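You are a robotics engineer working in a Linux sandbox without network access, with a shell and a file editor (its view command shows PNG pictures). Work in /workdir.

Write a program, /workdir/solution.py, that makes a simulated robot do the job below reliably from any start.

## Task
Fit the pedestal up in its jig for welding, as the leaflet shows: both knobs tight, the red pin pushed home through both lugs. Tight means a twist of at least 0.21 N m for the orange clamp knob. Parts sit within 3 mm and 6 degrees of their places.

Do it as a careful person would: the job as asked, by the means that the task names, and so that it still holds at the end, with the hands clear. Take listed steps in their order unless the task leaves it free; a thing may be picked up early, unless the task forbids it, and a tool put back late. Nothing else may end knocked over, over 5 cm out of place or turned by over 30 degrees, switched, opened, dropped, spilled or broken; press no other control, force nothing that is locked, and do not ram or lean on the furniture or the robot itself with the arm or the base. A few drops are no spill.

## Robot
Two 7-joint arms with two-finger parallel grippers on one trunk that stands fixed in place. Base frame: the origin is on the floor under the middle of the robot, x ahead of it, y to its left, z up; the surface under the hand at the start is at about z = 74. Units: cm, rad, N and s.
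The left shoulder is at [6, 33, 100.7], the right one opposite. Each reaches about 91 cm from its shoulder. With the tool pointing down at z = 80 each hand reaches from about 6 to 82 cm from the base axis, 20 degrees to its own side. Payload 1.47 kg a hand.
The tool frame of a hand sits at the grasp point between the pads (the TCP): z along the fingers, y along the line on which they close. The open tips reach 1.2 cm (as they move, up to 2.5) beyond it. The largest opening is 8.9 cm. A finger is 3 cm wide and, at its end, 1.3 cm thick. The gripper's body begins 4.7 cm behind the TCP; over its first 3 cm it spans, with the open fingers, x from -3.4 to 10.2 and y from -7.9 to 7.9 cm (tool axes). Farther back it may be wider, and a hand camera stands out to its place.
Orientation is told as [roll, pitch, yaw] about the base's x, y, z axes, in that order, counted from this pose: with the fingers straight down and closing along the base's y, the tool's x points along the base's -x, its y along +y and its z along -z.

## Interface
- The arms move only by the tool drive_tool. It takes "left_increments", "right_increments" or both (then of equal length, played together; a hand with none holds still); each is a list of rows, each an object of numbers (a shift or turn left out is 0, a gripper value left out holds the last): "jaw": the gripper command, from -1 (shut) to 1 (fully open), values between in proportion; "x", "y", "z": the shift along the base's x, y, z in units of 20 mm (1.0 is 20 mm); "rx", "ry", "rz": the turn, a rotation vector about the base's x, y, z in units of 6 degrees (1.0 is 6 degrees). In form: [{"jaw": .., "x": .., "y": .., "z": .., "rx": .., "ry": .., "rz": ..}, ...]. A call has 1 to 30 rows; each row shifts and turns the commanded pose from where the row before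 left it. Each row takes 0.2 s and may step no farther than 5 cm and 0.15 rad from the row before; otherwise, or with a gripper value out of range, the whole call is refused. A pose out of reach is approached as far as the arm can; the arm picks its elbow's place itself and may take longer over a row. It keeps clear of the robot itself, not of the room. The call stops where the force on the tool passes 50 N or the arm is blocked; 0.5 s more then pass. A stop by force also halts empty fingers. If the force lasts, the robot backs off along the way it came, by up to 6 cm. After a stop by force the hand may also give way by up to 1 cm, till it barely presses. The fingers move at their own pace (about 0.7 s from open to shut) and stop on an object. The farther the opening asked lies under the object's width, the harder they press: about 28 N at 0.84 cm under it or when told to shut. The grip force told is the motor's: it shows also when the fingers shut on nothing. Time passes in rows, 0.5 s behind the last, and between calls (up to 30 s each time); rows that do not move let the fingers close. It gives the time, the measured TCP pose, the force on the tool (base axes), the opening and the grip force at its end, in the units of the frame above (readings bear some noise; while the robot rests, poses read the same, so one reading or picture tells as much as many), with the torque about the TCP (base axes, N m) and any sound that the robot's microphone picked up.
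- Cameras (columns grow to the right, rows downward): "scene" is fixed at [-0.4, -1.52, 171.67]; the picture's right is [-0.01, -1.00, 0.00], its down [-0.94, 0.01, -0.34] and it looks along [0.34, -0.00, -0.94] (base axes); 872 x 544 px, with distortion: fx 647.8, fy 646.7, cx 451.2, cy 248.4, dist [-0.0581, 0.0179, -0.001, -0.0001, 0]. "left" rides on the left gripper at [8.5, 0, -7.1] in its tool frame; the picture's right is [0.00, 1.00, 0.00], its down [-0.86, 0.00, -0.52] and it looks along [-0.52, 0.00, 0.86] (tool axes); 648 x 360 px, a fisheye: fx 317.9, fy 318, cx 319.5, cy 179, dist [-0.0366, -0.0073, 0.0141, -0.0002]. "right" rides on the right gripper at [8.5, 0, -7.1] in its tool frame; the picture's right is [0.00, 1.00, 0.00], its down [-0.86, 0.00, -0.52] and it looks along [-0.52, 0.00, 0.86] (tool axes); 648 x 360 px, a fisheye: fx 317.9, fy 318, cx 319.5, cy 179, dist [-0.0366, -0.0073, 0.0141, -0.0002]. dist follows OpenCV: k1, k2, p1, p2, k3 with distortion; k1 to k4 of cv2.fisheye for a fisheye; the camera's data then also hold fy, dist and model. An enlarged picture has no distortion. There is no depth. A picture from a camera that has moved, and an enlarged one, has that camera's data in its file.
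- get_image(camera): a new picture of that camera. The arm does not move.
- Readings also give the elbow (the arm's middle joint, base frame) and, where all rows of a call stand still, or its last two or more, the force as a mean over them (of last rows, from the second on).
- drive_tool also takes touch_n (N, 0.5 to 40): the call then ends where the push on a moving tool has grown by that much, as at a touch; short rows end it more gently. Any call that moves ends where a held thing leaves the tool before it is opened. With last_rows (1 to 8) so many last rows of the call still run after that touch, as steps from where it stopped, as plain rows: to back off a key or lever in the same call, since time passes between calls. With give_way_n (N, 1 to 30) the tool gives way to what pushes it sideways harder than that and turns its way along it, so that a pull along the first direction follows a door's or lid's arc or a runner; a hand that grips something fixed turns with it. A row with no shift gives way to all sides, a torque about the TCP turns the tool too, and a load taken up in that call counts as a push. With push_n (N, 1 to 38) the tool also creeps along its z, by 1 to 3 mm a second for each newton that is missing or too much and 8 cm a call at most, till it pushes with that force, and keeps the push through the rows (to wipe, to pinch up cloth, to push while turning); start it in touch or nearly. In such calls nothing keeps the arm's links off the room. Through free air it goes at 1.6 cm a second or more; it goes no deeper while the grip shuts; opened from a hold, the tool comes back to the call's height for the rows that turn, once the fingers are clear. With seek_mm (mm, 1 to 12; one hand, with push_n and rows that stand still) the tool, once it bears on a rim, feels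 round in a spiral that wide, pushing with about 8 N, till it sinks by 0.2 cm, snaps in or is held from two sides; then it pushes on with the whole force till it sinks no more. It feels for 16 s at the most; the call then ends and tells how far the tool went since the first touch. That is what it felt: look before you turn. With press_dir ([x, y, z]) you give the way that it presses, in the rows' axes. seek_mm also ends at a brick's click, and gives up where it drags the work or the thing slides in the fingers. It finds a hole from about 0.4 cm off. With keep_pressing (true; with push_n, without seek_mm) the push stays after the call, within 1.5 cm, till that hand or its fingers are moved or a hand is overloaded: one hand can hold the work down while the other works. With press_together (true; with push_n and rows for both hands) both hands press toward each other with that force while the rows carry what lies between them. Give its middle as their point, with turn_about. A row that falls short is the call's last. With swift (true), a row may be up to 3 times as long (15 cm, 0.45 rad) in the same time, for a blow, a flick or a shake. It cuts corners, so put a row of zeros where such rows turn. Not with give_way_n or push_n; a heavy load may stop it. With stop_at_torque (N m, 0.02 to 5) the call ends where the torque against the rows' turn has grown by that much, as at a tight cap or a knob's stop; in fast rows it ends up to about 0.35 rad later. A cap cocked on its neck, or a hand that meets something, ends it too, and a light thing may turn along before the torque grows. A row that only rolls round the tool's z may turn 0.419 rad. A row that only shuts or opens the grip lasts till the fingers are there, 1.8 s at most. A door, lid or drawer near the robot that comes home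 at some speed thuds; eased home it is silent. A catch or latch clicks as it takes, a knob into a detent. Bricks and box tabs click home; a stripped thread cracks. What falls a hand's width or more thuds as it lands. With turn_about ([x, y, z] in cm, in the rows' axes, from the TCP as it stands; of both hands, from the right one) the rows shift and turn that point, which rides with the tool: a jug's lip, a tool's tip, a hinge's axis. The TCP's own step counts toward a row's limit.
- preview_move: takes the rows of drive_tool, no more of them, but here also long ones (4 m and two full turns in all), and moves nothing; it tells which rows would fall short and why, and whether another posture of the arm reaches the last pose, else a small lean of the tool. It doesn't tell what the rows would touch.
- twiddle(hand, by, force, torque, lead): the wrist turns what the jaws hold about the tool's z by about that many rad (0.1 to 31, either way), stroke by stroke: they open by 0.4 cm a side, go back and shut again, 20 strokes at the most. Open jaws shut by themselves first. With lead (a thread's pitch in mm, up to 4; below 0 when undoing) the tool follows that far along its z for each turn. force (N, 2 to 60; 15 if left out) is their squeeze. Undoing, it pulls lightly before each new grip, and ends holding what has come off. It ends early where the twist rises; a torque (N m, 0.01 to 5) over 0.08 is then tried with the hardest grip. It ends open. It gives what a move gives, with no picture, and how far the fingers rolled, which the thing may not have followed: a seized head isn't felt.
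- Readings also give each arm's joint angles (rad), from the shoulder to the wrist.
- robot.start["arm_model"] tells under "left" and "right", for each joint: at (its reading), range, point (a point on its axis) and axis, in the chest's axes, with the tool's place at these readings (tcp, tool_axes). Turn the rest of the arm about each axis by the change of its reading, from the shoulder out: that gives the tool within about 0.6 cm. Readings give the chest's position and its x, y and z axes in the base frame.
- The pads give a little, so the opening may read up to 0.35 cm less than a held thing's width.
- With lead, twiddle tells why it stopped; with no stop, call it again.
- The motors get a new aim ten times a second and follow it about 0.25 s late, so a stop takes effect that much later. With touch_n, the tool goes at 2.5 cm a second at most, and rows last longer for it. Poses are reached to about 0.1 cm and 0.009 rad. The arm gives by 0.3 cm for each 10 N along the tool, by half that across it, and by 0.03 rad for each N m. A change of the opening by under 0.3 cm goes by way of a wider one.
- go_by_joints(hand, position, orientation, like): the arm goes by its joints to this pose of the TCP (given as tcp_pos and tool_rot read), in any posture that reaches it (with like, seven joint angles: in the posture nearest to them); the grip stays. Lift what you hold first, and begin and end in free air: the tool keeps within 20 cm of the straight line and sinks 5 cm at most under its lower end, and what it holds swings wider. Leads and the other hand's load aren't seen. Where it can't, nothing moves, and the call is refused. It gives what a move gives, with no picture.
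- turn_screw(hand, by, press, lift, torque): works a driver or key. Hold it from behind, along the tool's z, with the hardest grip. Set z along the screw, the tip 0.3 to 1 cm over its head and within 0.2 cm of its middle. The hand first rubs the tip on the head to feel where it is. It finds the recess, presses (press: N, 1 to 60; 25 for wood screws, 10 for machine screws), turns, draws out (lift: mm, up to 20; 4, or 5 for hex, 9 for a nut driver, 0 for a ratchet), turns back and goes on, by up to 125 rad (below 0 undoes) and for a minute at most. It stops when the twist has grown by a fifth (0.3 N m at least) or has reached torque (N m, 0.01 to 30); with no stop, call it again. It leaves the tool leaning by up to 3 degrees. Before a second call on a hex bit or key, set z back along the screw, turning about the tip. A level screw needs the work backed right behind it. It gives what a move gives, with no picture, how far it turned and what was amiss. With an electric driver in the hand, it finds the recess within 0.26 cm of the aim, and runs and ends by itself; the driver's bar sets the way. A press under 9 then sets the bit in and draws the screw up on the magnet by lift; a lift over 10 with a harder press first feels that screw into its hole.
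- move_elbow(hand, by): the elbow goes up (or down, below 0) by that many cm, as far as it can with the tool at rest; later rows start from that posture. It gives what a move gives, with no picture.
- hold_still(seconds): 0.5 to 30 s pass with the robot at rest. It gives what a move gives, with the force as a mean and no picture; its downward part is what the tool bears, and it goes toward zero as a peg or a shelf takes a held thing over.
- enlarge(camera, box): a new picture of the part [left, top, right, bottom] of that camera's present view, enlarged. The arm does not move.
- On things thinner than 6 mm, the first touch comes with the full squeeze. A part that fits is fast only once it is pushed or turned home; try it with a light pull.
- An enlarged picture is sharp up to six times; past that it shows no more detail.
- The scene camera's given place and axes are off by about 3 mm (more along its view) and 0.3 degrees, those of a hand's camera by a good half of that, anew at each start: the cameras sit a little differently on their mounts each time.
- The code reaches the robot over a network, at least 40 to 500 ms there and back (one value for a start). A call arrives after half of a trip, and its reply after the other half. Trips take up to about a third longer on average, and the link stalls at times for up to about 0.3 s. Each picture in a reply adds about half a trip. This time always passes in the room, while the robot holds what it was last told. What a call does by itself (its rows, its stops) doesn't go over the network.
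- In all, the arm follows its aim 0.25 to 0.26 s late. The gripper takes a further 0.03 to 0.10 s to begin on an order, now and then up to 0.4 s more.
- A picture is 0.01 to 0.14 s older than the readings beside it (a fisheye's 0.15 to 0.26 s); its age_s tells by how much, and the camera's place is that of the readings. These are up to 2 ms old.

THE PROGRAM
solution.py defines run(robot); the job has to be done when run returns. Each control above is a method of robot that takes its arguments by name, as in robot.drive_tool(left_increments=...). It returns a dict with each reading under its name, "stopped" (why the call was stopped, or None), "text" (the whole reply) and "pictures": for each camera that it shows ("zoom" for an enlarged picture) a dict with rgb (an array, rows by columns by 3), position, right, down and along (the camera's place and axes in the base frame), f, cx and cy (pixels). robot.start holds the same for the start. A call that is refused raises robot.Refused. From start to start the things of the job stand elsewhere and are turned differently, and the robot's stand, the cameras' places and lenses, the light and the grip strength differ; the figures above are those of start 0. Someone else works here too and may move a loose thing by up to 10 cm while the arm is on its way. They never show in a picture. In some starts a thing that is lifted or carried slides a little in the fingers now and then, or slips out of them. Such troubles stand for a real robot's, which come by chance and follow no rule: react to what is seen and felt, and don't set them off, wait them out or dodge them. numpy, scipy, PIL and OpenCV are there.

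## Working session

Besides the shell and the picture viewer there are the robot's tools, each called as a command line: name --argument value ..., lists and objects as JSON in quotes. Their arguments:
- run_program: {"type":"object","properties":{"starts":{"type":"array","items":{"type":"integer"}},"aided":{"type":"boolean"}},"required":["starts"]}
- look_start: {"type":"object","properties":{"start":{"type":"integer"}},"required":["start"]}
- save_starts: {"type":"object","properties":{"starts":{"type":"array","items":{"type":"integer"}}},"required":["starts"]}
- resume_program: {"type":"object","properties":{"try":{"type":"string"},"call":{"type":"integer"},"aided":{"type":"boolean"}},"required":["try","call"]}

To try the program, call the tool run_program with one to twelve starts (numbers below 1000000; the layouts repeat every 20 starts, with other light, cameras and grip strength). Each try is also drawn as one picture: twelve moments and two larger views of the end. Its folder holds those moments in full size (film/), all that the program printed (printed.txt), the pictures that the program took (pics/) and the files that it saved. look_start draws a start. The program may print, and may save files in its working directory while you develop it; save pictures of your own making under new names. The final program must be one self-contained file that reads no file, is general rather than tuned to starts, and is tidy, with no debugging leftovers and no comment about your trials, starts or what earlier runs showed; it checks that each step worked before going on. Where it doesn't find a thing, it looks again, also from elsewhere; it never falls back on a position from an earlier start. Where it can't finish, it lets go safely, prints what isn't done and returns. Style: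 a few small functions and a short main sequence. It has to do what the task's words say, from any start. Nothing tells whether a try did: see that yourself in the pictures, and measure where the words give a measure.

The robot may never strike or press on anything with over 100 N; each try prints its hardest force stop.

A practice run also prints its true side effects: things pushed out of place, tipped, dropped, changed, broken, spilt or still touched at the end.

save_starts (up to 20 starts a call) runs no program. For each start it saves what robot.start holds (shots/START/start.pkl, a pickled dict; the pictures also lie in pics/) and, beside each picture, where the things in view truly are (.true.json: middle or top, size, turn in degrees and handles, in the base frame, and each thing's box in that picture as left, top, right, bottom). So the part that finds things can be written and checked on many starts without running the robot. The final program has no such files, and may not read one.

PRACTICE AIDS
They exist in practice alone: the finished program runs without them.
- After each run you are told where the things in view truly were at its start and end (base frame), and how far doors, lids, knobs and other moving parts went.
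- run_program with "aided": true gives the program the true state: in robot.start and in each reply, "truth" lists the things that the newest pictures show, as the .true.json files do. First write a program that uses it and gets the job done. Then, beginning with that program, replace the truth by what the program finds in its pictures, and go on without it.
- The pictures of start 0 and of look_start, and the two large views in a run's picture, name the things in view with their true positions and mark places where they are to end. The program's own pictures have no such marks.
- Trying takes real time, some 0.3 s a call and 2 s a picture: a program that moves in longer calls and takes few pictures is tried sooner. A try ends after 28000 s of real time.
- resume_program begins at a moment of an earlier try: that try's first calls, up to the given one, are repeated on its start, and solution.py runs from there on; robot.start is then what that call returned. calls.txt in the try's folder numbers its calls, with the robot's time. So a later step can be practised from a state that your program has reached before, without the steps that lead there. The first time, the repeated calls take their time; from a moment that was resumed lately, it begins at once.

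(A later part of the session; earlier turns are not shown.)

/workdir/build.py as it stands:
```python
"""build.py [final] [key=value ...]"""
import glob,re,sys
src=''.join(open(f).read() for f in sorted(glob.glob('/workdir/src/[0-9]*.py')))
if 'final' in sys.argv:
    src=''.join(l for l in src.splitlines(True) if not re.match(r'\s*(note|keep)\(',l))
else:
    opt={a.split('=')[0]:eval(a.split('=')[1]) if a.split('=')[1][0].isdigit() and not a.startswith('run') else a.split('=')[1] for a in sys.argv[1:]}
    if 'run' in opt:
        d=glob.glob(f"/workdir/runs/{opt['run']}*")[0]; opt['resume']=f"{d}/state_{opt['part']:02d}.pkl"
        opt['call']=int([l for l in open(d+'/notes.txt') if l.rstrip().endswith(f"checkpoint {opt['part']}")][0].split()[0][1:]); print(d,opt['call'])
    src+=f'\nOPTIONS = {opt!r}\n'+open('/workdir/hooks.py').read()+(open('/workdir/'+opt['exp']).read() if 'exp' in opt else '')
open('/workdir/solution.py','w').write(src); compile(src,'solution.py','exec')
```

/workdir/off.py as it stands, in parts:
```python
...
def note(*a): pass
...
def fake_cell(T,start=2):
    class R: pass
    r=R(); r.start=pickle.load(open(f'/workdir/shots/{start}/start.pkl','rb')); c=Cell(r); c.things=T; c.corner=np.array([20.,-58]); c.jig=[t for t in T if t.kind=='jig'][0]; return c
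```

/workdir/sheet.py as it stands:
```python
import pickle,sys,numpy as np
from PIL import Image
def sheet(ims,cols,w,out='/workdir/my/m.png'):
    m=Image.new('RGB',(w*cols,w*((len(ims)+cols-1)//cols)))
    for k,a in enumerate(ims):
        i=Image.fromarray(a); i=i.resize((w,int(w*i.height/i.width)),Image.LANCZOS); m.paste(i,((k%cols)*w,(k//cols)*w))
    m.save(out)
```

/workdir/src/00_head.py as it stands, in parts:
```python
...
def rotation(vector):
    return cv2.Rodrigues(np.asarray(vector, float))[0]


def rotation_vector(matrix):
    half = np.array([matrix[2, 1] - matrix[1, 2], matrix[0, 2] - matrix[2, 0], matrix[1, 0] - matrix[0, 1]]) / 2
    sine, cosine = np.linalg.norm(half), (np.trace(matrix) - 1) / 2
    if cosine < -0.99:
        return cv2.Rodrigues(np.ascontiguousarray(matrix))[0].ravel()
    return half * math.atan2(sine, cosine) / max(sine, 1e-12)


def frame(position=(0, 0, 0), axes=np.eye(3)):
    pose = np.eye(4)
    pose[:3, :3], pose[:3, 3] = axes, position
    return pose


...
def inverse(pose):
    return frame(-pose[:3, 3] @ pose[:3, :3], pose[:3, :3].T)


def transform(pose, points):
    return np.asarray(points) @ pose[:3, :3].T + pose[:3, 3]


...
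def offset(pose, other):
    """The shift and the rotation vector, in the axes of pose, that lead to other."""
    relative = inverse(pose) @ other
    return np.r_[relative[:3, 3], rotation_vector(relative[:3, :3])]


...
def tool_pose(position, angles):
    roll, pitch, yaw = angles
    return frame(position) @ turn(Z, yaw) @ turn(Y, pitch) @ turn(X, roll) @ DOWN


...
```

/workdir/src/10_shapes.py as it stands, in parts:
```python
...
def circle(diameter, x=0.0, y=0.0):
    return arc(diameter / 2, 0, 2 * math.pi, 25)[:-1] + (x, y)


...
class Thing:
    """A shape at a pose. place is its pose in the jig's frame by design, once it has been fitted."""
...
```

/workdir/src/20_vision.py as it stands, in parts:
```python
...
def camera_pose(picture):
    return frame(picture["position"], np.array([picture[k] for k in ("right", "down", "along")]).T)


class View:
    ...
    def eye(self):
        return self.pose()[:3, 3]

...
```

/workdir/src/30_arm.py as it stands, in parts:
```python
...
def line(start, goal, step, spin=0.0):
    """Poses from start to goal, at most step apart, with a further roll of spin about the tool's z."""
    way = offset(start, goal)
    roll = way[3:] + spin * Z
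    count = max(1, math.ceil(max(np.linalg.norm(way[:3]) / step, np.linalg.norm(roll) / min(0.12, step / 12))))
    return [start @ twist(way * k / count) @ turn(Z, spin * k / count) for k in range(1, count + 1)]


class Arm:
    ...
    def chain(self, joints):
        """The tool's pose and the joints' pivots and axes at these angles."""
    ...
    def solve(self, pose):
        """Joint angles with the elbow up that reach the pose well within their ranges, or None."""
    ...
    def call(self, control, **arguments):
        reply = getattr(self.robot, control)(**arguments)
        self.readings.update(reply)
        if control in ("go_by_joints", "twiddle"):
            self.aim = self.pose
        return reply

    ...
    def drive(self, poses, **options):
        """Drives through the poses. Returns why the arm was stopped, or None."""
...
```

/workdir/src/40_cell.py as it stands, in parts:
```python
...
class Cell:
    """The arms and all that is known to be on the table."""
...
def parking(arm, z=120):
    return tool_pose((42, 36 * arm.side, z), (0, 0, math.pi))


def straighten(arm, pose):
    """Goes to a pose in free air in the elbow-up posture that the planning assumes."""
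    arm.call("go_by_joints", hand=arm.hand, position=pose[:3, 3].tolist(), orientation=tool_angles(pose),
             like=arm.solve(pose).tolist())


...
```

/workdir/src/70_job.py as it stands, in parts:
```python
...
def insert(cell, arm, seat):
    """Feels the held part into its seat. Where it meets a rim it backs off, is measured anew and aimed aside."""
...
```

```bash
cd /workdir && ls runs/019_start0 | head -30; grep -n "the right fo" -r runs/019_start0/notes.txt | head -3 | cut -c1-1500
```

```text
calls.txt
film
film.png
k001_survey_.pkl
k002_jig_jig.pkl
k003_found_.pkl
k004_loc_foot.pkl
k005_pick_foot.pkl
k006_held_foot.pkl
k007_placed_foot.pkl
k008_inspect_.pkl
k009_loc_knob.pkl
k010_pick_knob.pkl
k011_held_knob.pkl
k012_placed_knob.pkl
k013_loc_knob.pkl
k014_pick_knob.pkl
k015_held_knob.pkl
k016_placed_knob.pkl
k017_loc_web.pkl
k018_pick_web.pkl
k019_held_web.pkl
k020_held_web.pkl
k021_held_web.pkl
k022_held_web.pkl
k023_held_web.pkl
k024_held_web.pkl
k025_held_web.pkl
k026_held_web.pkl
k027_placed_web.pkl
101:#109 t240 c81 t: 239.6 | left_tcp_pos: [27.74, 13.24, 99.75] | left_tool_rot: [0.0, -0.447, -1.049] | left_force: [-0.7, -0.6, 0.5] | left_ft_torque: [0.01, -0.03, 0.01] | left_width: 8.86 | left_grasp_force: 0.2 | left_joint angles: [-0.204, -1.255, 0.553, 2.782, 0.92, 1.356, 2.028] | left_elbow: [-19.24, 25.08, 114.19] | right_tcp_pos: [42.32, -32.79, 90.15] | right_tool_rot: [-0.016, -0.113, -1.449] | right_force: [-1.0, 0.6, -0.4] | right_ft_torque: [-0.01, 0.0, -0.01] | right_width: 8.89 | right_grasp_force: 0.1 | right_joint angles: [0.482, -0.286, -0.405, 2.51, -0.284, 0.927, -1.426] | right_elbow: [3.74, -36.54, 130.04] | right joints allow a turn about the tool's z of: [4.712, -2.269] | the right forearm leant on something, up to 75 N | chest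 position: [0.0, 0.01, 100.7] | chest axes: [[1.0, 0.0, 0.0], [0.0, 1.0, -0.0001], [0.0, 0.0001, 1.0]] | hardest press of base, trunk or arm so far: 74 N | stops so far: 1 | stopped in row 14 (right hand): the arm was blocked (forearm on something outside); the commanded pose is now the measured one
568:#654 t1313 c146 t: 1313.1 | left_tcp_pos: [27.83, 13.04, 99.76] | left_tool_rot: [-0.001, -0.452, -1.047] | left_force: [-0.2, -0.4, 0.7] | left_ft_torque: [0.0, 0.01, 0.01] | left_width: 8.86 | left_grasp_force: 0.2 | left_joint angles: [-0.199, -1.248, 0.555, 2.782, 0.925, 1.346, 2.033] | left_elbow: [-19.24, 25.28, 113.99] | right_tcp_pos: [47.83, -12.0, 90.89] | right_tool_rot: [0.061, -0.099, 3.058] | right_force: [0.3, -0.6, 0.0] | right_ft_torque: [0.02, 0.02, -0.03] | right_width: 8.9 | right_grasp_force: 0.0 | right_joint angles: [-0.735, 0.497, 1.356, 1.995, -0.504, 1.206, 0.927] | right_elbow: [20.34, -39.08, 125.9] | right joints allow a turn about the tool's z of: [2.269, -4.363] | the right forearm leant on something, up to 15 N | chest position: [0.01, 0.02, 100.7] | chest axes: [[1.0, 0.0, -0.0001], [0.0, 1.0, -0.0001], [0.0001, 0.0001, 1.0]] | hardest press of base, trunk or arm so far: 74 N | stops so far: 2 | stopped in row 17 (right hand): the arm was blocked; the commanded pose is now the measured one
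573:#656 t1315 c146 t: 1315.0 | left_tcp_pos: [27.82, 13.05, 99.75] | left_tool_rot: [-0.001, -0.452, -1.047] | left_force: [0.2, -0.2, 0.0] | left_ft_torque: [-0.02, 0.01, 0.02] | left_width: 8.86 | left_grasp_force: 0.0 | left_joint angles: [-0.199, -1.248, 0.555, 2.782, 0.925, 1.346, 2.033] | left_elbow: [-19.24, 25.28, 113.99] | right_tcp_pos: [47.05, -11.91, 91.33] | right_tool_rot: [0.05, -0.103, 2.965] | right_force: [1.0, -0.4, 0.3] | right_ft_torque: [-0.02, -0.03, 0.02] | right_width: 8.9 | right_grasp_force: 0.1 | right_joint angles: [-0.782, 0.461, 1.388, 2.023, -0.449, 1.185, 0.988] | right_elbow: [19.74, -39.09, 126.38] | right joints allow a turn about the tool's z of: [2.269, -4.538] | the right forearm leant on something, up to 27 N | chest position: [0.0, 0.02, 100.7] | chest axes: [[1.0, 0.0, 0.0], [0.0, 1.0, -0.0001], [0.0, 0.0001, 1.0]] | hardest press of base, trunk or arm so far: 74 N | stops so far: 3 | stopped in row 4 (right hand): the arm was blocked; the commanded pose is now the measured one
```

```bash
cd /workdir && ls runs/019_start0/film runs/019_start0/pics | head -40; sed -n 90,102p runs/019_start0/notes.txt | cut -c1-250; cat start0/pics/000_scene.true.json 2>/dev/null | head -c 1500
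```

```text
runs/019_start0/film:
00_0s.png
01_25s.png
02_82s.png
03_108s.png
04_167s.png
05_209s.png
06_295s.png
07_465s.png
08_680s.png
09_842s.png
10_1151s.png
11_1325s.png

runs/019_start0/pics:
000_left.json
000_left.png
000_right.json
000_right.png
000_scene.json
000_scene.png
008_zoom.json
008_zoom.png
012_zoom.json
012_zoom.png
018_zoom.json
018_zoom.png
022_zoom.json
022_zoom.png
029_zoom.json
029_zoom.png
039_zoom.json
039_zoom.png
044_zoom.json
044_zoom.png
049_zoom.json
049_zoom.png
054_zoom.json
054_zoom.png
064_zoom.json
#95 t218 c80 drive right 11 [ 0.003  0.067 -0.032 -0.002  0.003  0.   ] None
#95 t218 c80 lowered [ 0.099  0.005 -0.042] None [-1.4 -2.5 -1.2] [ 0.12 -0.02  0.05]
#97 t223 c80 drive right 5 [-0.02   0.074  0.036 -0.001  0.002 -0.001] None
#102 t227 c81 placed foot plate [-0.172 -0.11  -0.137  0.012 -0.005  0.004] 0.787
#102 t227 c81 checkpoint 1
#104 t229 c81 preview right every row is in reach
#105 t233 c81 drive right 13 [-0.031  0.024 -0.075 -0.003 -0.001  0.002] None
#105 t233 c81 travel right [ 48.319 -33.693  90.74 ] 13 [ 0.461 -0.017 -0.457  2.218 -0.058  1.031 -0.344] None
#108 t234 c81 preview right every row is in reach
#109 t240 c81 drive right 22 [ 0.224 -0.312  0.586 -0.124 -0.02  -1.302] stopped in row 14 (right hand): the arm was blocked (forearm on someth
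#109 t240 c81 travel right [ 38.503 -32.783  90.74 ] 22 [ 0.482 -0.286 -0.405  2.51  -0.284  0.927 -1.426] stopped in row 14 (right hand): the arm was blocked (forearm on something outside); the commanded pose is now the measured one
#109 t240 c81 t: 239.6 | left_tcp_pos: [27.74, 13.24, 99.75] | left_tool_rot: [0.0, -0.447, -1.049] | left_force: [-0.7, -0.6, 0.5] | left_ft_torque: [0.01, -0.03, 0.01] | left_width: 8.86 | left_grasp_force: 0.2 | left_joint angles: [-0.204, -1.255,
#109 t240 c81 SETBACK the right arm did not arrive
```

View /workdir/runs/019_start0/film.png

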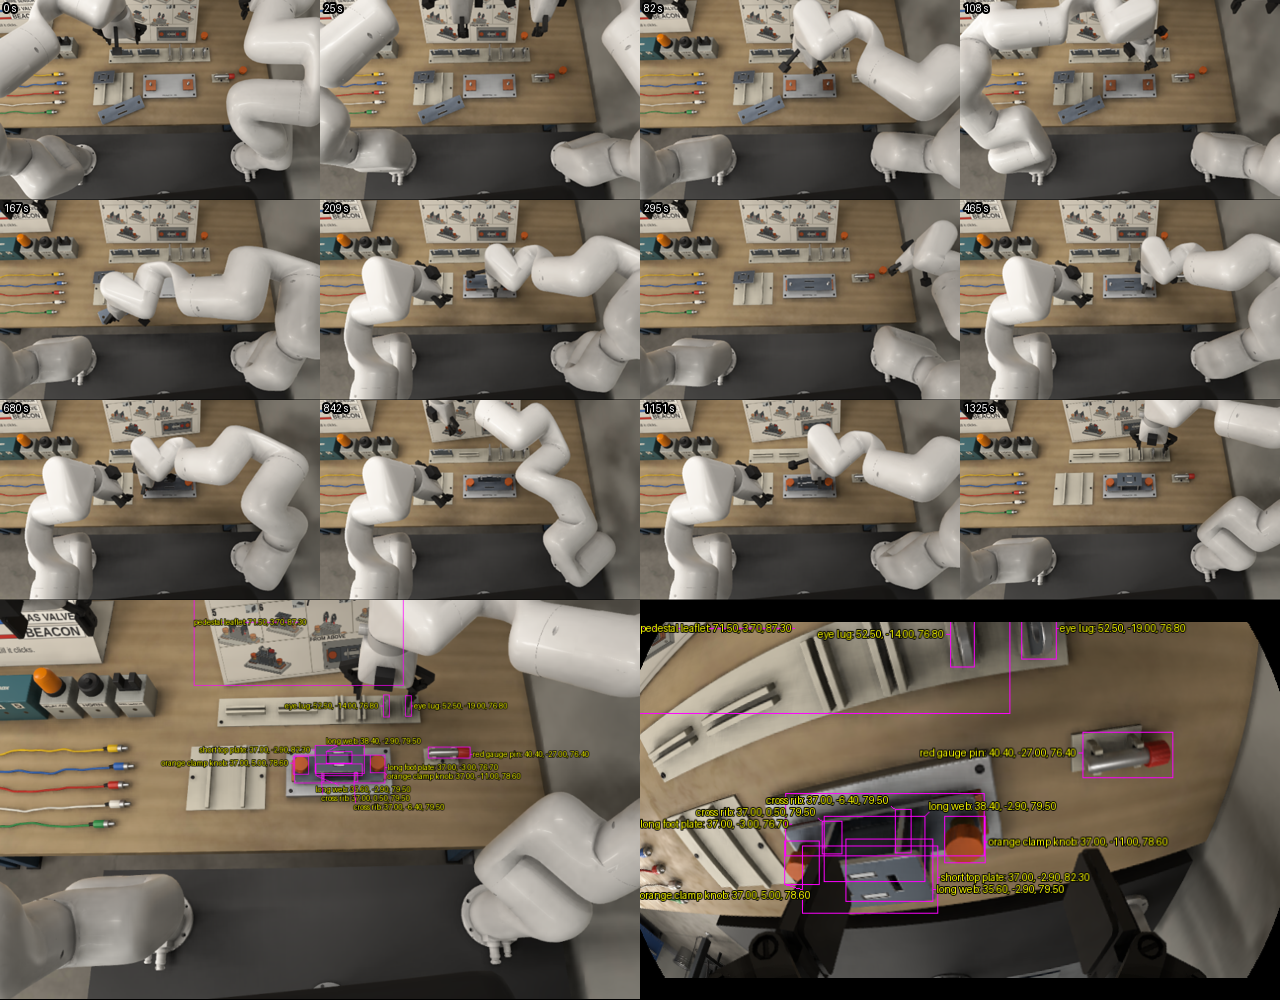

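```bash
cd /workdir && cat > t11.py <<'E'
from off import *
c=fake_cell([Thing('jig',np.eye(4))],0)
a=c.arms[0]
print(a.zero,a.pivots,a.axes,sep='\n')
for j in ([0.482,-0.286,-0.405,2.51,-0.284,0.927,-1.426],[-0.735,0.497,1.356,1.995,-0.504,1.206,0.927],[-0.782,0.461,1.388,2.023,-0.449,1.185,0.988],[0,0,0,1.57,0,0,0]):
    t,p,x=a.chain(np.array(j)); print(t[:3,3]); print(np.c_[p,x])
E
python3 t11.py; ls start0/pics shots/0
```

```text
[-1.766 -0.497  1.475  1.878  0.509  1.345  2.712]
[[  6.013 -32.988 100.7  ]
 [  6.013 -32.988 100.7  ]
 [  8.718 -19.287 126.46 ]
 [ 13.758 -20.734 126.7  ]
 [ 47.083 -31.761 125.67 ]
 [ 47.083 -31.761 125.67 ]
 [ 54.014 -34.908 115.98 ]]
[[ 0.     0.     1.   ]
 [ 0.981 -0.194  0.   ]
 [ 0.092  0.468  0.879]
 [ 0.263  0.84  -0.474]
 [ 0.887 -0.404 -0.223]
 [ 0.415  0.91   0.001]
 [ 0.001  0.    -1.   ]]
[ 42.346 -32.74   90.151]
[[  6.013 -32.988 100.7     0.      0.      1.   ]
 [  6.013 -32.988 100.7    -0.464   0.886   0.   ]
 [ -1.305 -36.825 128.813  -0.25   -0.131   0.959]
 [  3.756 -36.512 130.173  -0.092   0.99    0.111]
 [ 35.041 -31.899 114.905   0.771   0.141  -0.621]
 [ 35.041 -31.899 114.905  -0.265   0.958  -0.111]
 [ 42.361 -31.015 105.032  -0.001  -0.115  -0.993]]
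[ 47.851 -11.961  90.913]
[[  6.013 -32.988 100.7     0.      0.      1.   ]
 [  6.013 -32.988 100.7     0.67    0.742   0.   ]
 [ 16.382 -42.356 126.455   0.354  -0.32    0.879]
 [ 20.551 -39.21  125.92   -0.495   0.734   0.466]
 [ 45.371 -16.332 116.242   0.578   0.678  -0.454]
 [ 45.371 -16.332 116.242  -0.747   0.664   0.041]
 [ 49.378 -11.172 105.794  -0.102  -0.053  -0.993]]
[ 47.064 -11.869  91.335]
[[  6.013 -32.988 100.7     0.      0.      1.   ]
 [  6.013 -32.988 100.7     0.704   0.71    0.   ]
 [ 15.266 -42.173 126.942   0.316  -0.313   0.896]
 [ 19.51  -39.113 126.516  -0.497   0.749   0.438]
 [ 44.617 -16.656 116.592   0.589   0.662  -0.464]
 [ 44.617 -16.656 116.592  -0.724   0.687   0.06 ]
 [ 48.717 -11.423 106.217  -0.11   -0.03   -0.993]]
[ 70.186 -32.954 145.39 ]
[[  6.013 -32.988 100.7     0.      0.      1.   ]
 [  6.013 -32.988 100.7    -0.001   1.      0.   ]
 [  6.017 -32.991 130.002   0.     -0.      1.   ]
 [ 11.266 -32.991 130.001  -0.001   1.      0.   ]
 [ 45.512 -32.971 137.774   1.      0.001   0.001]
 [ 45.512 -32.971 137.774  -0.001   1.      0.   ]
 [ 55.206 -32.963 145.381   1.      0.      0.001]]
shots/0:
pics
start.pkl

start0/pics:
000_left.json
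000_left.png
000_right.json
000_right.png
000_scene.json
000_scene.png
```

View /workdir/runs/019_start0/film/11_1325s.png

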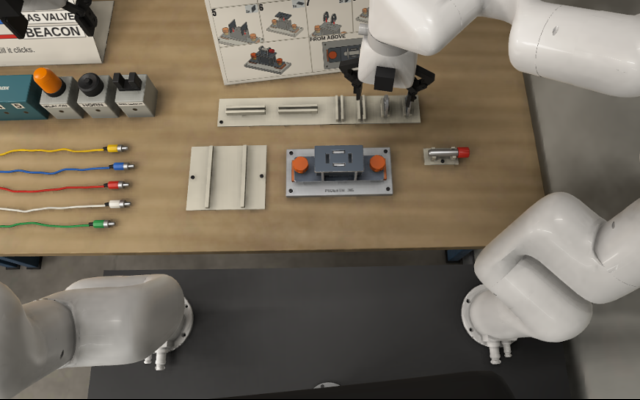

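```bash
cd /workdir && cat > t12.py <<'E'
from off import *
import sys
# spheres: (link index 1..6 (moves with joints 1..k), position at joints [0,0,0,pi/2,0,0,0] relative to the shoulder, radius)
S=[(1,(0,0,-10),6.5),(1,(0,0,0),6.5),
   (2,(0,6.5,0),6),(2,(0,6.5,7),5.5),(2,(0,2,14),5.5),(2,(0,0,19),5.5),
   (3,(2,0,25),5.5),(3,(5.25,2,29.3),5.5),
   (4,(5.25,-6.5,29.3),5.5),(4,(11,-6,33),5.3),(4,(17,-2,37),5.3),(4,(23,0,37),5),
   (5,(29,2,37),5),(5,(34,5.5,37),4.8),(5,(39.5,5.5,37),4.8),
   (6,(39.5,-1,37),4.8),(6,(39.5,0,44.6),5),(6,(45,0,44.6),4.8)]
def spheres(a,j):
    ref=np.array([0,0,0,np.pi/2,0,0,0])
    def moves(j):
        m=np.eye(4);o=[m]
        for p,x,an in zip(a.pivots,a.axes,j-a.zero):
            t=rotation(x*an); m=m@frame(p-t@p,t); o.append(m)
        return o
    M,R=moves(j),moves(ref)
    return [(transform(M[k]@inverse(R[k]),a.pivots[0]+p),r) for k,p,r in S]
ims=[]
for s in map(int,sys.argv[1:]):
    c=fake_cell([Thing('jig',np.eye(4))],s); pic=c.arms[0].readings['pictures']['scene']; im=pic['rgb'].copy(); P=inverse(camera_pose(pic))
    for a in c.arms:
        print(s,a.hand,a.joints,a.chain(np.array([0,0,0,np.pi/2,0,0,0]))[0][:3,3])
        for p,r in spheres(a,a.joints):
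            l=transform(P,p); px=cv2.projectPoints(l[None],np.zeros(3),np.zeros(3),np.array([[pic['f'],0,pic['cx']],[0,pic['f'],pic['cy']],[0,0,1]]),np.array(pic['dist']))[0].ravel()
            cv2.circle(im,tuple(map(int,px)),int(r/l[2]*pic['f']),(255,0,0),1)
    ims.append(im)
contact(ims,2,872)
E
python3 t12.py 0 1 3 4
```

```text
0 right [-1.766 -0.497  1.475  1.878  0.51   1.346  2.712] [ 70.198 -32.954 145.343]
0 left [ 0.812 -0.154 -0.311  2.073 -0.051  1.215 -2.62 ] [ 70.164  33.049 145.352]
1 right [-1.159 -0.386  0.576  1.986  0.208  1.485  2.505] [ 70.18  -32.997 145.342]
1 left [ 0.532  0.166  0.182  1.709 -0.031  1.269 -2.421] [ 70.17   32.994 145.352]
3 right [-1.162 -0.382  0.641  2.122  0.23   1.337  2.531] [ 70.18  -32.995 145.371]
3 left [ 0.536  0.202  0.208  1.658 -0.044  1.285 -2.389] [ 70.193  32.995 145.357]
4 right [-1.126 -0.674  0.846  2.154  0.489  1.485  2.695] [ 70.192 -32.975 145.355]
4 left [ 0.356  0.077  0.286  1.871 -0.026  1.196 -2.491] [ 70.165  33.014 145.347]
```

View /workdir/my/m.png

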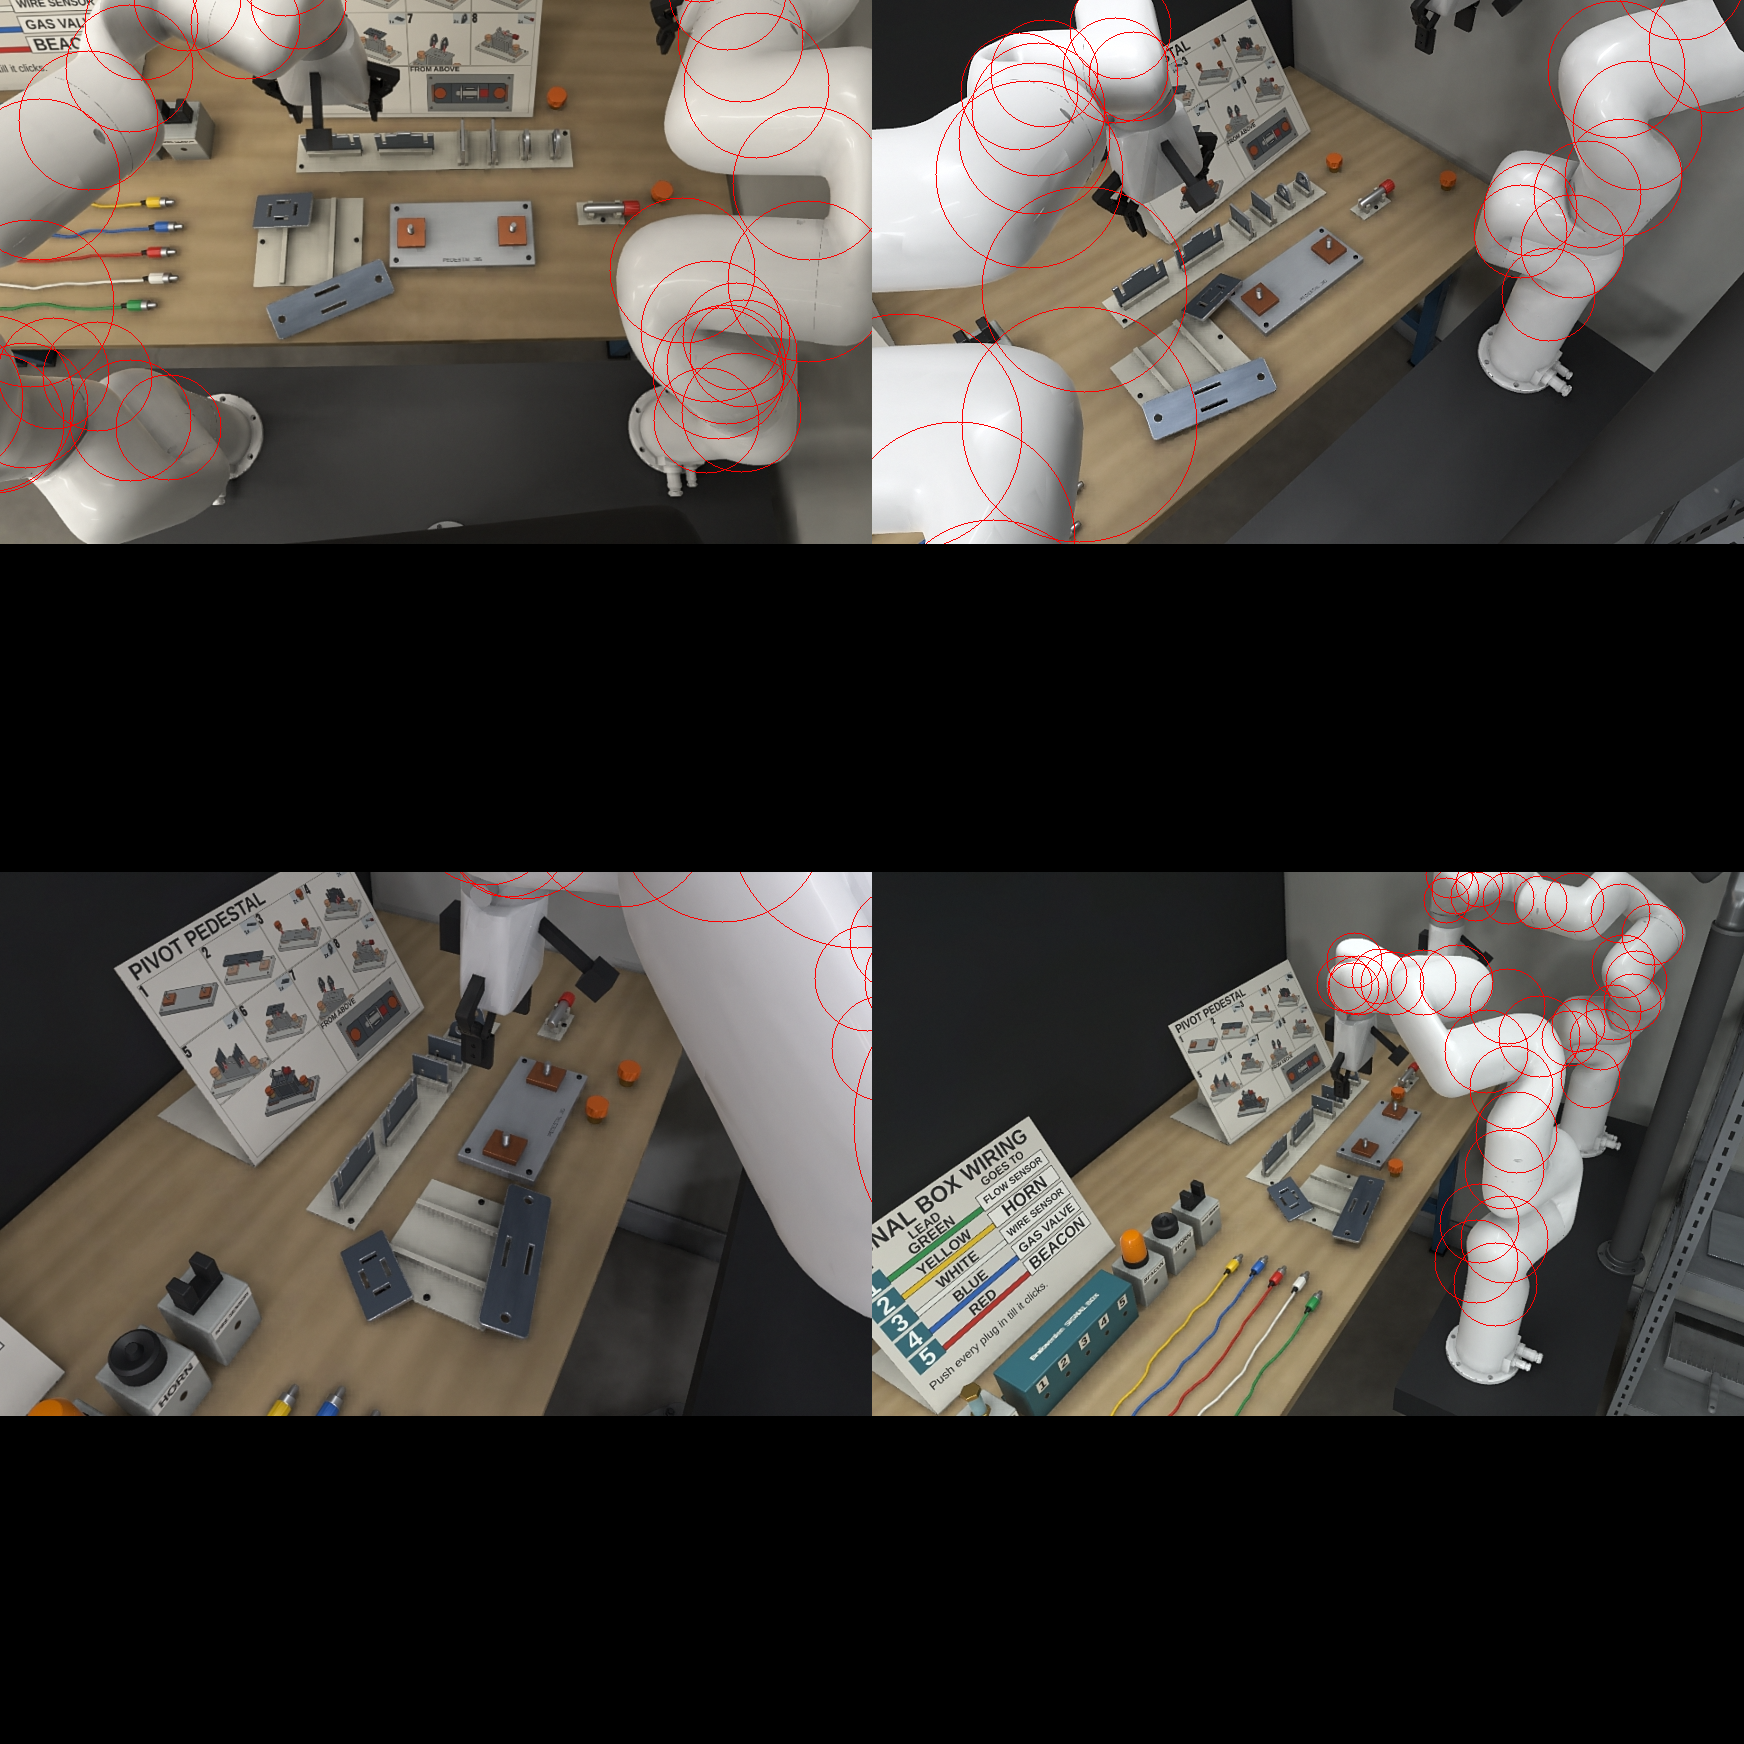

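```bash
cd /workdir && cat > t13.py <<'E'
from off import *
ref=np.array([0,0,0,np.pi/2,0,0,0])
def moves(a,j):
    m=np.eye(4);o=[m]
    for p,x,an in zip(a.pivots,a.axes,j-a.zero):
        t=rotation(x*an); m=m@frame(p-t@p,t); o.append(m)
    return o
B={2:((-10,10),(-16,16),(-8,24)),3:((-10,14),(-16,16),(16,38)),4:((-4,28),(-18,18),(20,46)),5:((20,48),(-16,16),(28,46)),6:((30,52),(-14,14),(28,54))}
G={k:np.stack(np.meshgrid(*[np.arange(*b,.5) for b in B[k]],indexing='ij'),-1) for k in B}
out={k:np.zeros(G[k].shape[:3]) for k in B}; n={k:np.zeros(G[k].shape[:3]) for k in B}
for s in range(20):
    c=fake_cell([Thing('jig',np.eye(4))],s); pic=c.arms[0].readings['pictures']['scene']; P=inverse(camera_pose(pic))
    im=cv2.blur(pic['rgb'].astype(np.float32),(3,3)); g=im.mean(2); top=np.percentile(g,97); w=im[g>top].mean(0); im=im/w
    m=(im.mean(2)>.52)&(abs(np.log(im[...,0]/im[...,2]))<.24)
    d=pic['dist']
    for a in c.arms:
        M,R=moves(a,a.joints),moves(a,ref)
        for k in B:
            l=transform(P@M[k]@inverse(R[k]),a.pivots[0]+G[k]); x=l[...,:2]/l[...,2:]; r=(x**2).sum(-1,keepdims=True)
            px=(x*(1+d[0]*r+d[1]*r*r)*pic['f']+(pic['cx'],pic['cy'])).astype(int)
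            ok=(px>=0).all(-1)&(px<m.shape[::-1]).all(-1)&(r[...,0]<1.2)&(l[...,2]>3)
            n[k]+=ok; out[k][ok]+=~m[px[ok][:,1],px[ok][:,0]]
can=np.zeros((2,150,150,3),np.uint8)
col={2:(255,80,80),3:(80,255,80),4:(90,90,255),5:(255,255,0),6:(0,255,255)}
im=np.zeros((3*640,900,3),np.uint8)
for k in B:
    p=G[k][(out[k]<=.08*n[k])&(n[k]>6)]; print(k,np.median(n[k]),p.min(0),p.max(0))
    for q in p:
        cv2.circle(im,(int(120+q[0]*10+k%2*2),int(560-q[2]*10+k//2%2*2)),1,col[k]); cv2.circle(im,(int(120+q[0]*10+k%2*2),int(860-q[1]*10+k//2%2*2)),1,col[k]);cv2.circle(im,(int(420+q[1]*10+k%2*2),int(1660-q[2]*10+k//2%2*2)),1,col[k])
for v in range(20,900,50): cv2.line(im,(v,0),(v,1920),(90,90,90))
for v in range(10,1920,50): cv2.line(im,(0,v),(900,v),(90,90,90))
for p in ((120,560),(120,860),(420,1660)): cv2.circle(im,p,6,(255,255,255),-1)
cv2.imwrite('my/m.png',np.hstack([im[:1080,:720],im[780:1860,220:640]])[...,::-1])
E
python3 t13.py
```

```text
2 19.0 [-9.5 -5.  -6. ] [ 3.5  8.5 23.5]
3 10.0 [-4.  -6.5 16. ] [13.5  5.5 37.5]
4 12.0 [ -1.5 -10.5  20. ] [27.   6.5 45.5]
5 17.0 [20. -6. 28.] [47.5  6.5 44. ]
6 15.0 [31.  -7.5 31. ] [51.5  6.5 53.5]/workdir/t13.py:14: RuntimeWarning: divide by zero encountered in divide
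  m=(im.mean(2)>.52)&(abs(np.log(im[...,0]/im[...,2]))<.24)
```

View /workdir/my/m.png

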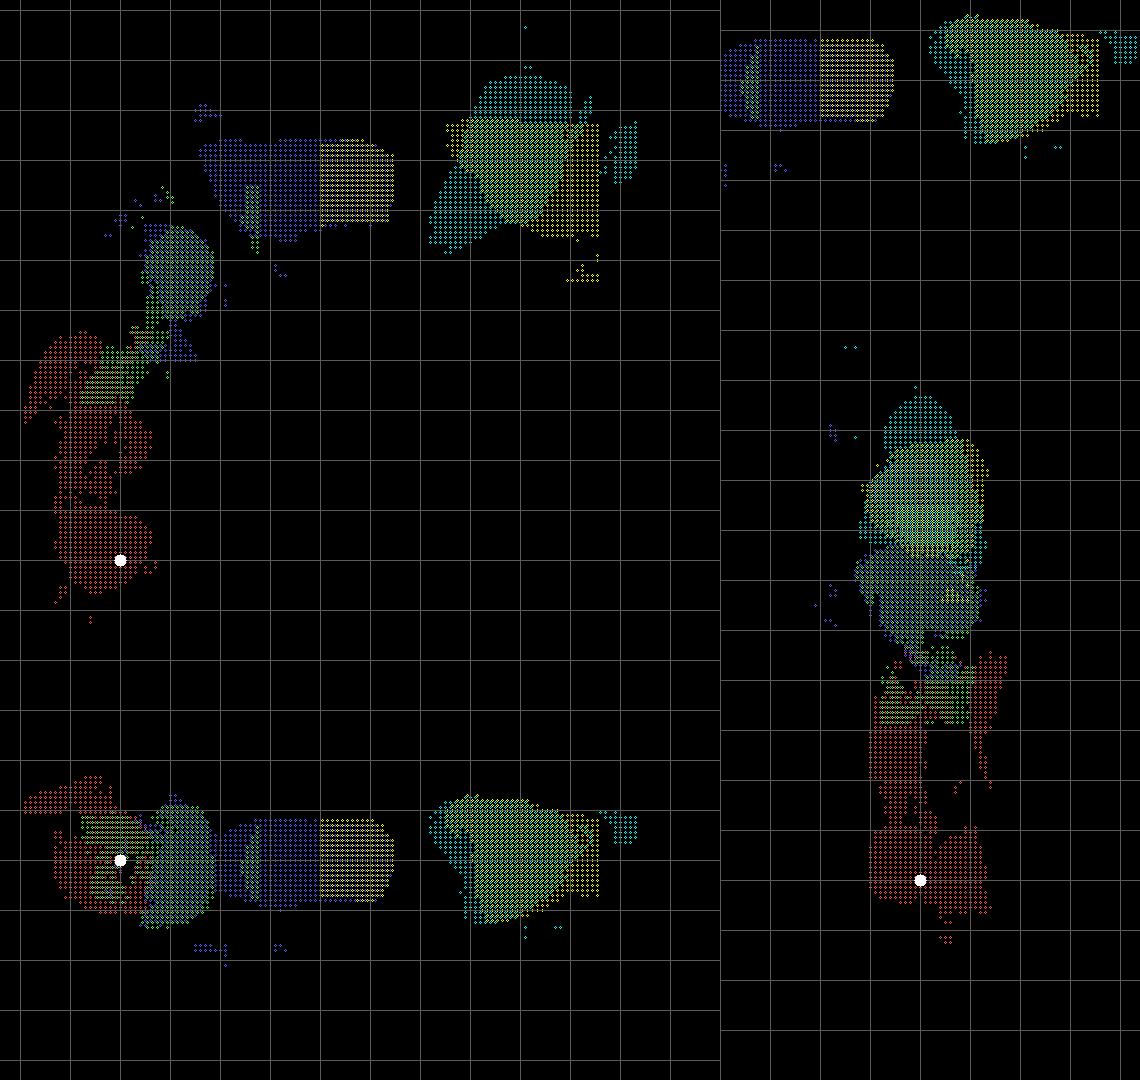

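```bash
cd /workdir && sed -i 's/a.pivots\[0\]+G\[k\])/a.pivots[0]+G[k]*(1,-a.side,1))/; s/out\[k\]<=.08/out[k]<=.12/' t13.py && python3 t13.py 2>/dev/null; python3 - <<'E'
import sys; sys.path.insert(0,'/workdir')
from off import *
c=fake_cell([Thing('jig',np.eye(4))],0)
for a in c.arms: print(a.chain(np.array([0,0,0,np.pi/2,0,0,0]))[2].round(1).tolist())
E
```

```text
2 18.0 [-10.   -5.5  -8. ] [ 4.5 11.  23.5]
3 10.0 [ -4.  -11.5  16. ] [13.5  8.5 37.5]
4 13.0 [ -1.5 -11.5  20. ] [27.5  6.  43. ]
5 17.0 [20.  -9.5 28. ] [47.5  6.  44. ]
6 16.0 [ 30.5 -10.   28. ] [51.5  6.  49. ]
[[0.0, 0.0, 1.0], [-0.0, 1.0, 0.0], [0.0, -0.0, 1.0], [-0.0, 1.0, 0.0], [1.0, 0.0, -0.0], [-0.0, 1.0, 0.0], [1.0, 0.0, -0.0]]
[[0.0, 0.0, -1.0], [-0.0, 1.0, 0.0], [0.0, 0.0, -1.0], [-0.0, 1.0, 0.0], [-1.0, -0.0, -0.0], [-0.0, 1.0, 0.0], [-1.0, -0.0, 0.0]]
```

View /workdir/my/m.png

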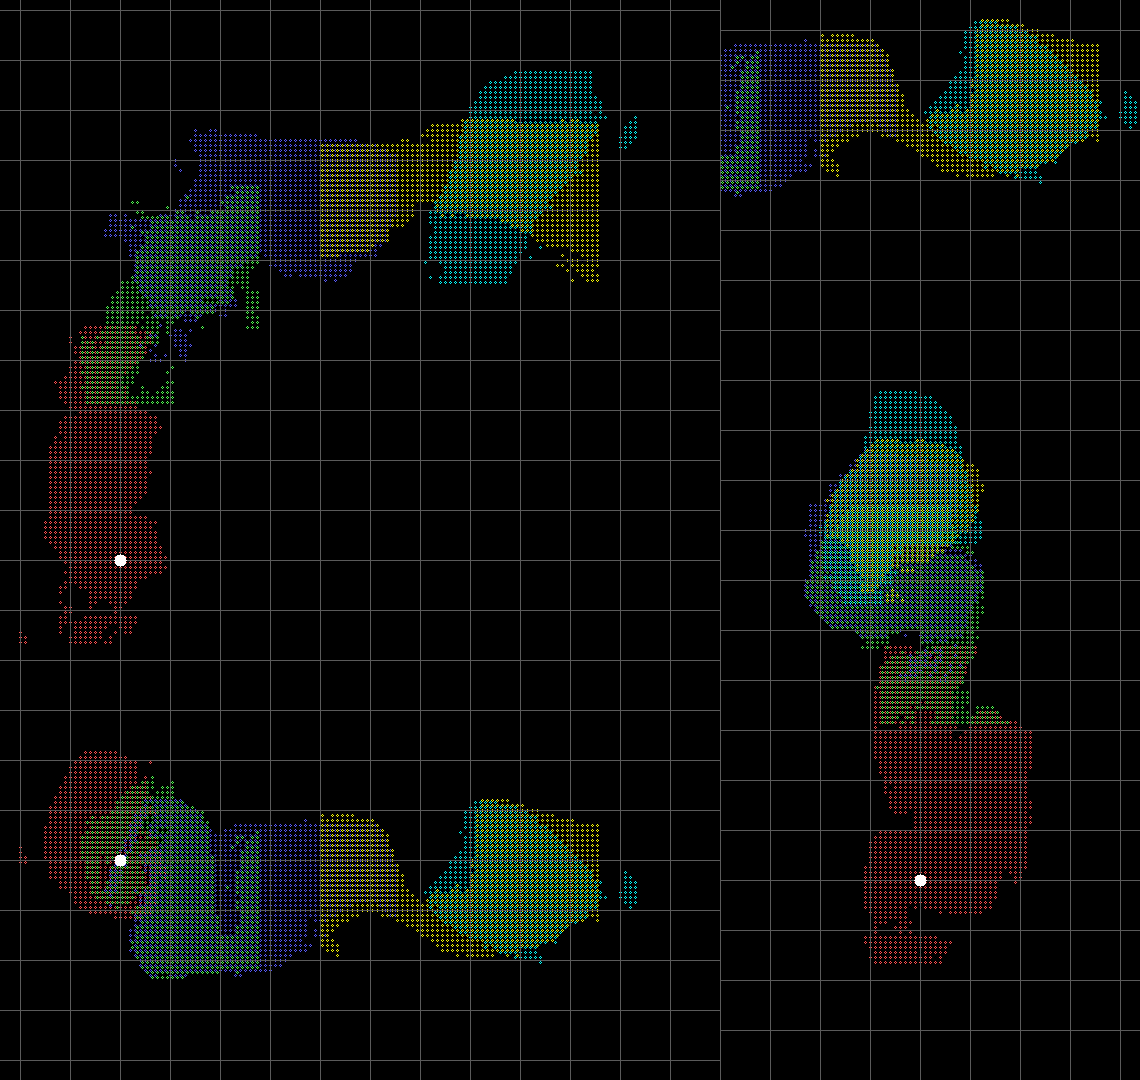

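```bash
cd /workdir && cat > e_go.py <<'E'

def solve3(arm, pose, j3):
    joints, free = np.array([0, 0, j3, 1.9, 0, 1.2, 0]), [0, 1, 3, 4, 5, 6]
    for _ in range(40):
        tool, pivots, axes = arm.chain(joints)
        error = np.r_[(pose - tool)[:3, 3] / 30, rotation_vector(pose[:3, :3] @ tool[:3, :3].T)]
        jacobian = np.c_[np.cross(axes, tool[:3, 3] - pivots) / 30, axes].T[:, free]
        step = jacobian.T @ np.linalg.solve(jacobian @ jacobian.T + 0.001 * np.eye(6), error)
        joints[free] += step * min(1, 0.7 / np.abs(step).max())
    joints[6] = math.remainder(joints[6], 2 * math.pi)
    return joints
def minnorm(arm, joints, poses):
    joints = joints.copy()
    for pose in poses:
        for _ in range(3):
            tool, pivots, axes = arm.chain(joints)
            error = np.r_[(pose - tool)[:3, 3] / 30, rotation_vector(pose[:3, :3] @ tool[:3, :3].T)]
            joints += np.linalg.pinv(np.c_[np.cross(axes, tool[:3, 3] - pivots) / 30, axes].T) @ error
    return joints
def _run(robot):
    cell = Cell(robot); r, l = cell.arms
    straighten(l, parking(l, 112))
    def go(arm, p, a, j3):
        pose = tool_pose(p, a); j = solve3(arm, pose, j3); t = arm.readings["t"]
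        try:
            rep = arm.call("go_by_joints", hand=arm.hand, position=list(p), orientation=list(a), like=j.tolist())
            note("go", p, a, j, arm.joints - j, offset(pose, arm.pose), rep["t"] - t, rep["text"].split("stops so far")[-1][:300])
        except robot.Refused as e:
            note("refused", p, str(e)[:400])
    def dr(arm, p, a):
        poses = line(arm.aim, tool_pose(p, a), 2.0); j = minnorm(arm, arm.joints, poses); j0 = arm.joints
        arm.drive(poses); note("dr", j0, j, arm.joints)
    go(r, (42, -25, 105), (0, 0, 2.5), 0)
    go(r, (42, -25, 105), (0, 0, 2.5), -0.5)
    go(r, (42, -15, 95), (0, 0, -1.5), 0)
    dr(r, (42, -15, 85), (0, 0, -1.5))
    dr(r, (42, -15, 95), (0, 0, -1.5))
    dr(r, (48, -5, 95), (0, 0, 0))
    dr(r, (35, -10, 95), (0, 0, 1.5))
    dr(r, (35, 0, 100), (0, -0.4, 1.5))
    go(r, (37, -3, 86), (0, 0, 1.57), 0)
    go(r, (37, -3, 83), (0, 0, 1.57), 0)
    go(r, (37, -6, 81), (0, 0, 1.57), 0)
    go(r, (37.3, -6, 81), (0, 0, 1.57), 0)
    go(r, (37, -17, 78), (0, 0, 0), 0)
    go(r, (37, -17, 76.5), (0, 0, 0), 0)
    go(r, (30, -17, 76.5), (0, 0, 0), 0)
    go(r, (30, -17, 95), (0, 0, 0), 0)
    go(r, (60, 0, 105), (0, 0, 0), 0)
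    go(r, (66, 0, 93), (0, 0, 0), 0)
    go(r, (67, 0, 87), (0, 0, 0), 0)
    go(r, (45, -10, 105), (0, 0, 0), 0)
E
python3 build.py exp=e_go.py
```

```text
(no output)
```

run_program --starts '[0]'

```text
start 0: the program ran to its end; ended at 55 s after 21 calls; force stops 1, the hardest at 66 N; side effects: none; picture: runs/020_start0/film.png
truly, at the start (base frame, cm): long foot plate middle [26.6, 17.5, 75.0], turned 113.0 degrees; short top plate middle [41.4, 25.8, 75.7], turned -94.0 degrees; long web middle [52.5, 18.0, 77.5], turned -90.0 degrees; cross rib middle [52.5, -3.5, 76.9], turned -90.0 degrees; eye lug middle [52.5, -14.0, 76.8], turned -90.0 degrees; long web middle [52.5, 6.0, 77.5], turned -90.0 degrees; cross rib middle [52.5, -8.5, 76.9], turned -90.0 degrees; eye lug middle [52.5, -19.0, 76.8], turned -90.0 degrees; red gauge pin middle [40.4, -27.0, 76.4], turned 0.0 degrees; orange clamp knob middle [43.2, -35.6, 75.6], turned -47.0 degrees; orange clamp knob middle [61.3, -19.9, 75.6], turned 80.0 degrees; pedestal leaflet middle [68.6, 5.1, 87.3], turned -91.0 degrees; blue plug middle [39.3, 45.2, 74.8], turned 0.0 degrees; red plug middle [34.9, 45.8, 74.8], turned 0.0 degrees; yellow plug middle [43.7, 47.2, 74.8], turned 0.0 degrees; white plug middle [30.5, 44.9, 74.8], turned 0.0 degrees
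truly, at the end (base frame, cm): long foot plate middle [26.6, 17.5, 75.0], turned 113.0 degrees; short top plate middle [41.4, 25.8, 75.7], turned -94.0 degrees; long web middle [52.5, 18.0, 77.5], turned -90.0 degrees; cross rib middle [52.5, -3.5, 76.9], turned -90.0 degrees; eye lug middle [52.5, -14.0, 76.8], turned -90.0 degrees; long web middle [52.5, 6.0, 77.5], turned -90.0 degrees; cross rib middle [52.5, -8.5, 76.9], turned -90.0 degrees; eye lug middle [52.5, -19.0, 76.8], turned -90.0 degrees; red gauge pin middle [40.4, -27.0, 76.4], turned 0.0 degrees; orange clamp knob middle [43.2, -35.6, 75.6], turned -47.0 degrees; orange clamp knob middle [61.3, -19.9, 75.6], turned 80.0 degrees; pedestal leaflet middle [71.7, 5.2, 87.3], turned -89.0 degrees; blue plug middle [39.3, 45.2, 74.8], turned 0.0 degrees; yellow plug middle [43.7, 47.2, 74.8], turned 0.0 degrees; red plug middle [34.9, 45.8, 74.8], turned 0.0 degrees; white plug middle [30.5, 44.9, 74.8], turned 0.0 degrees
```

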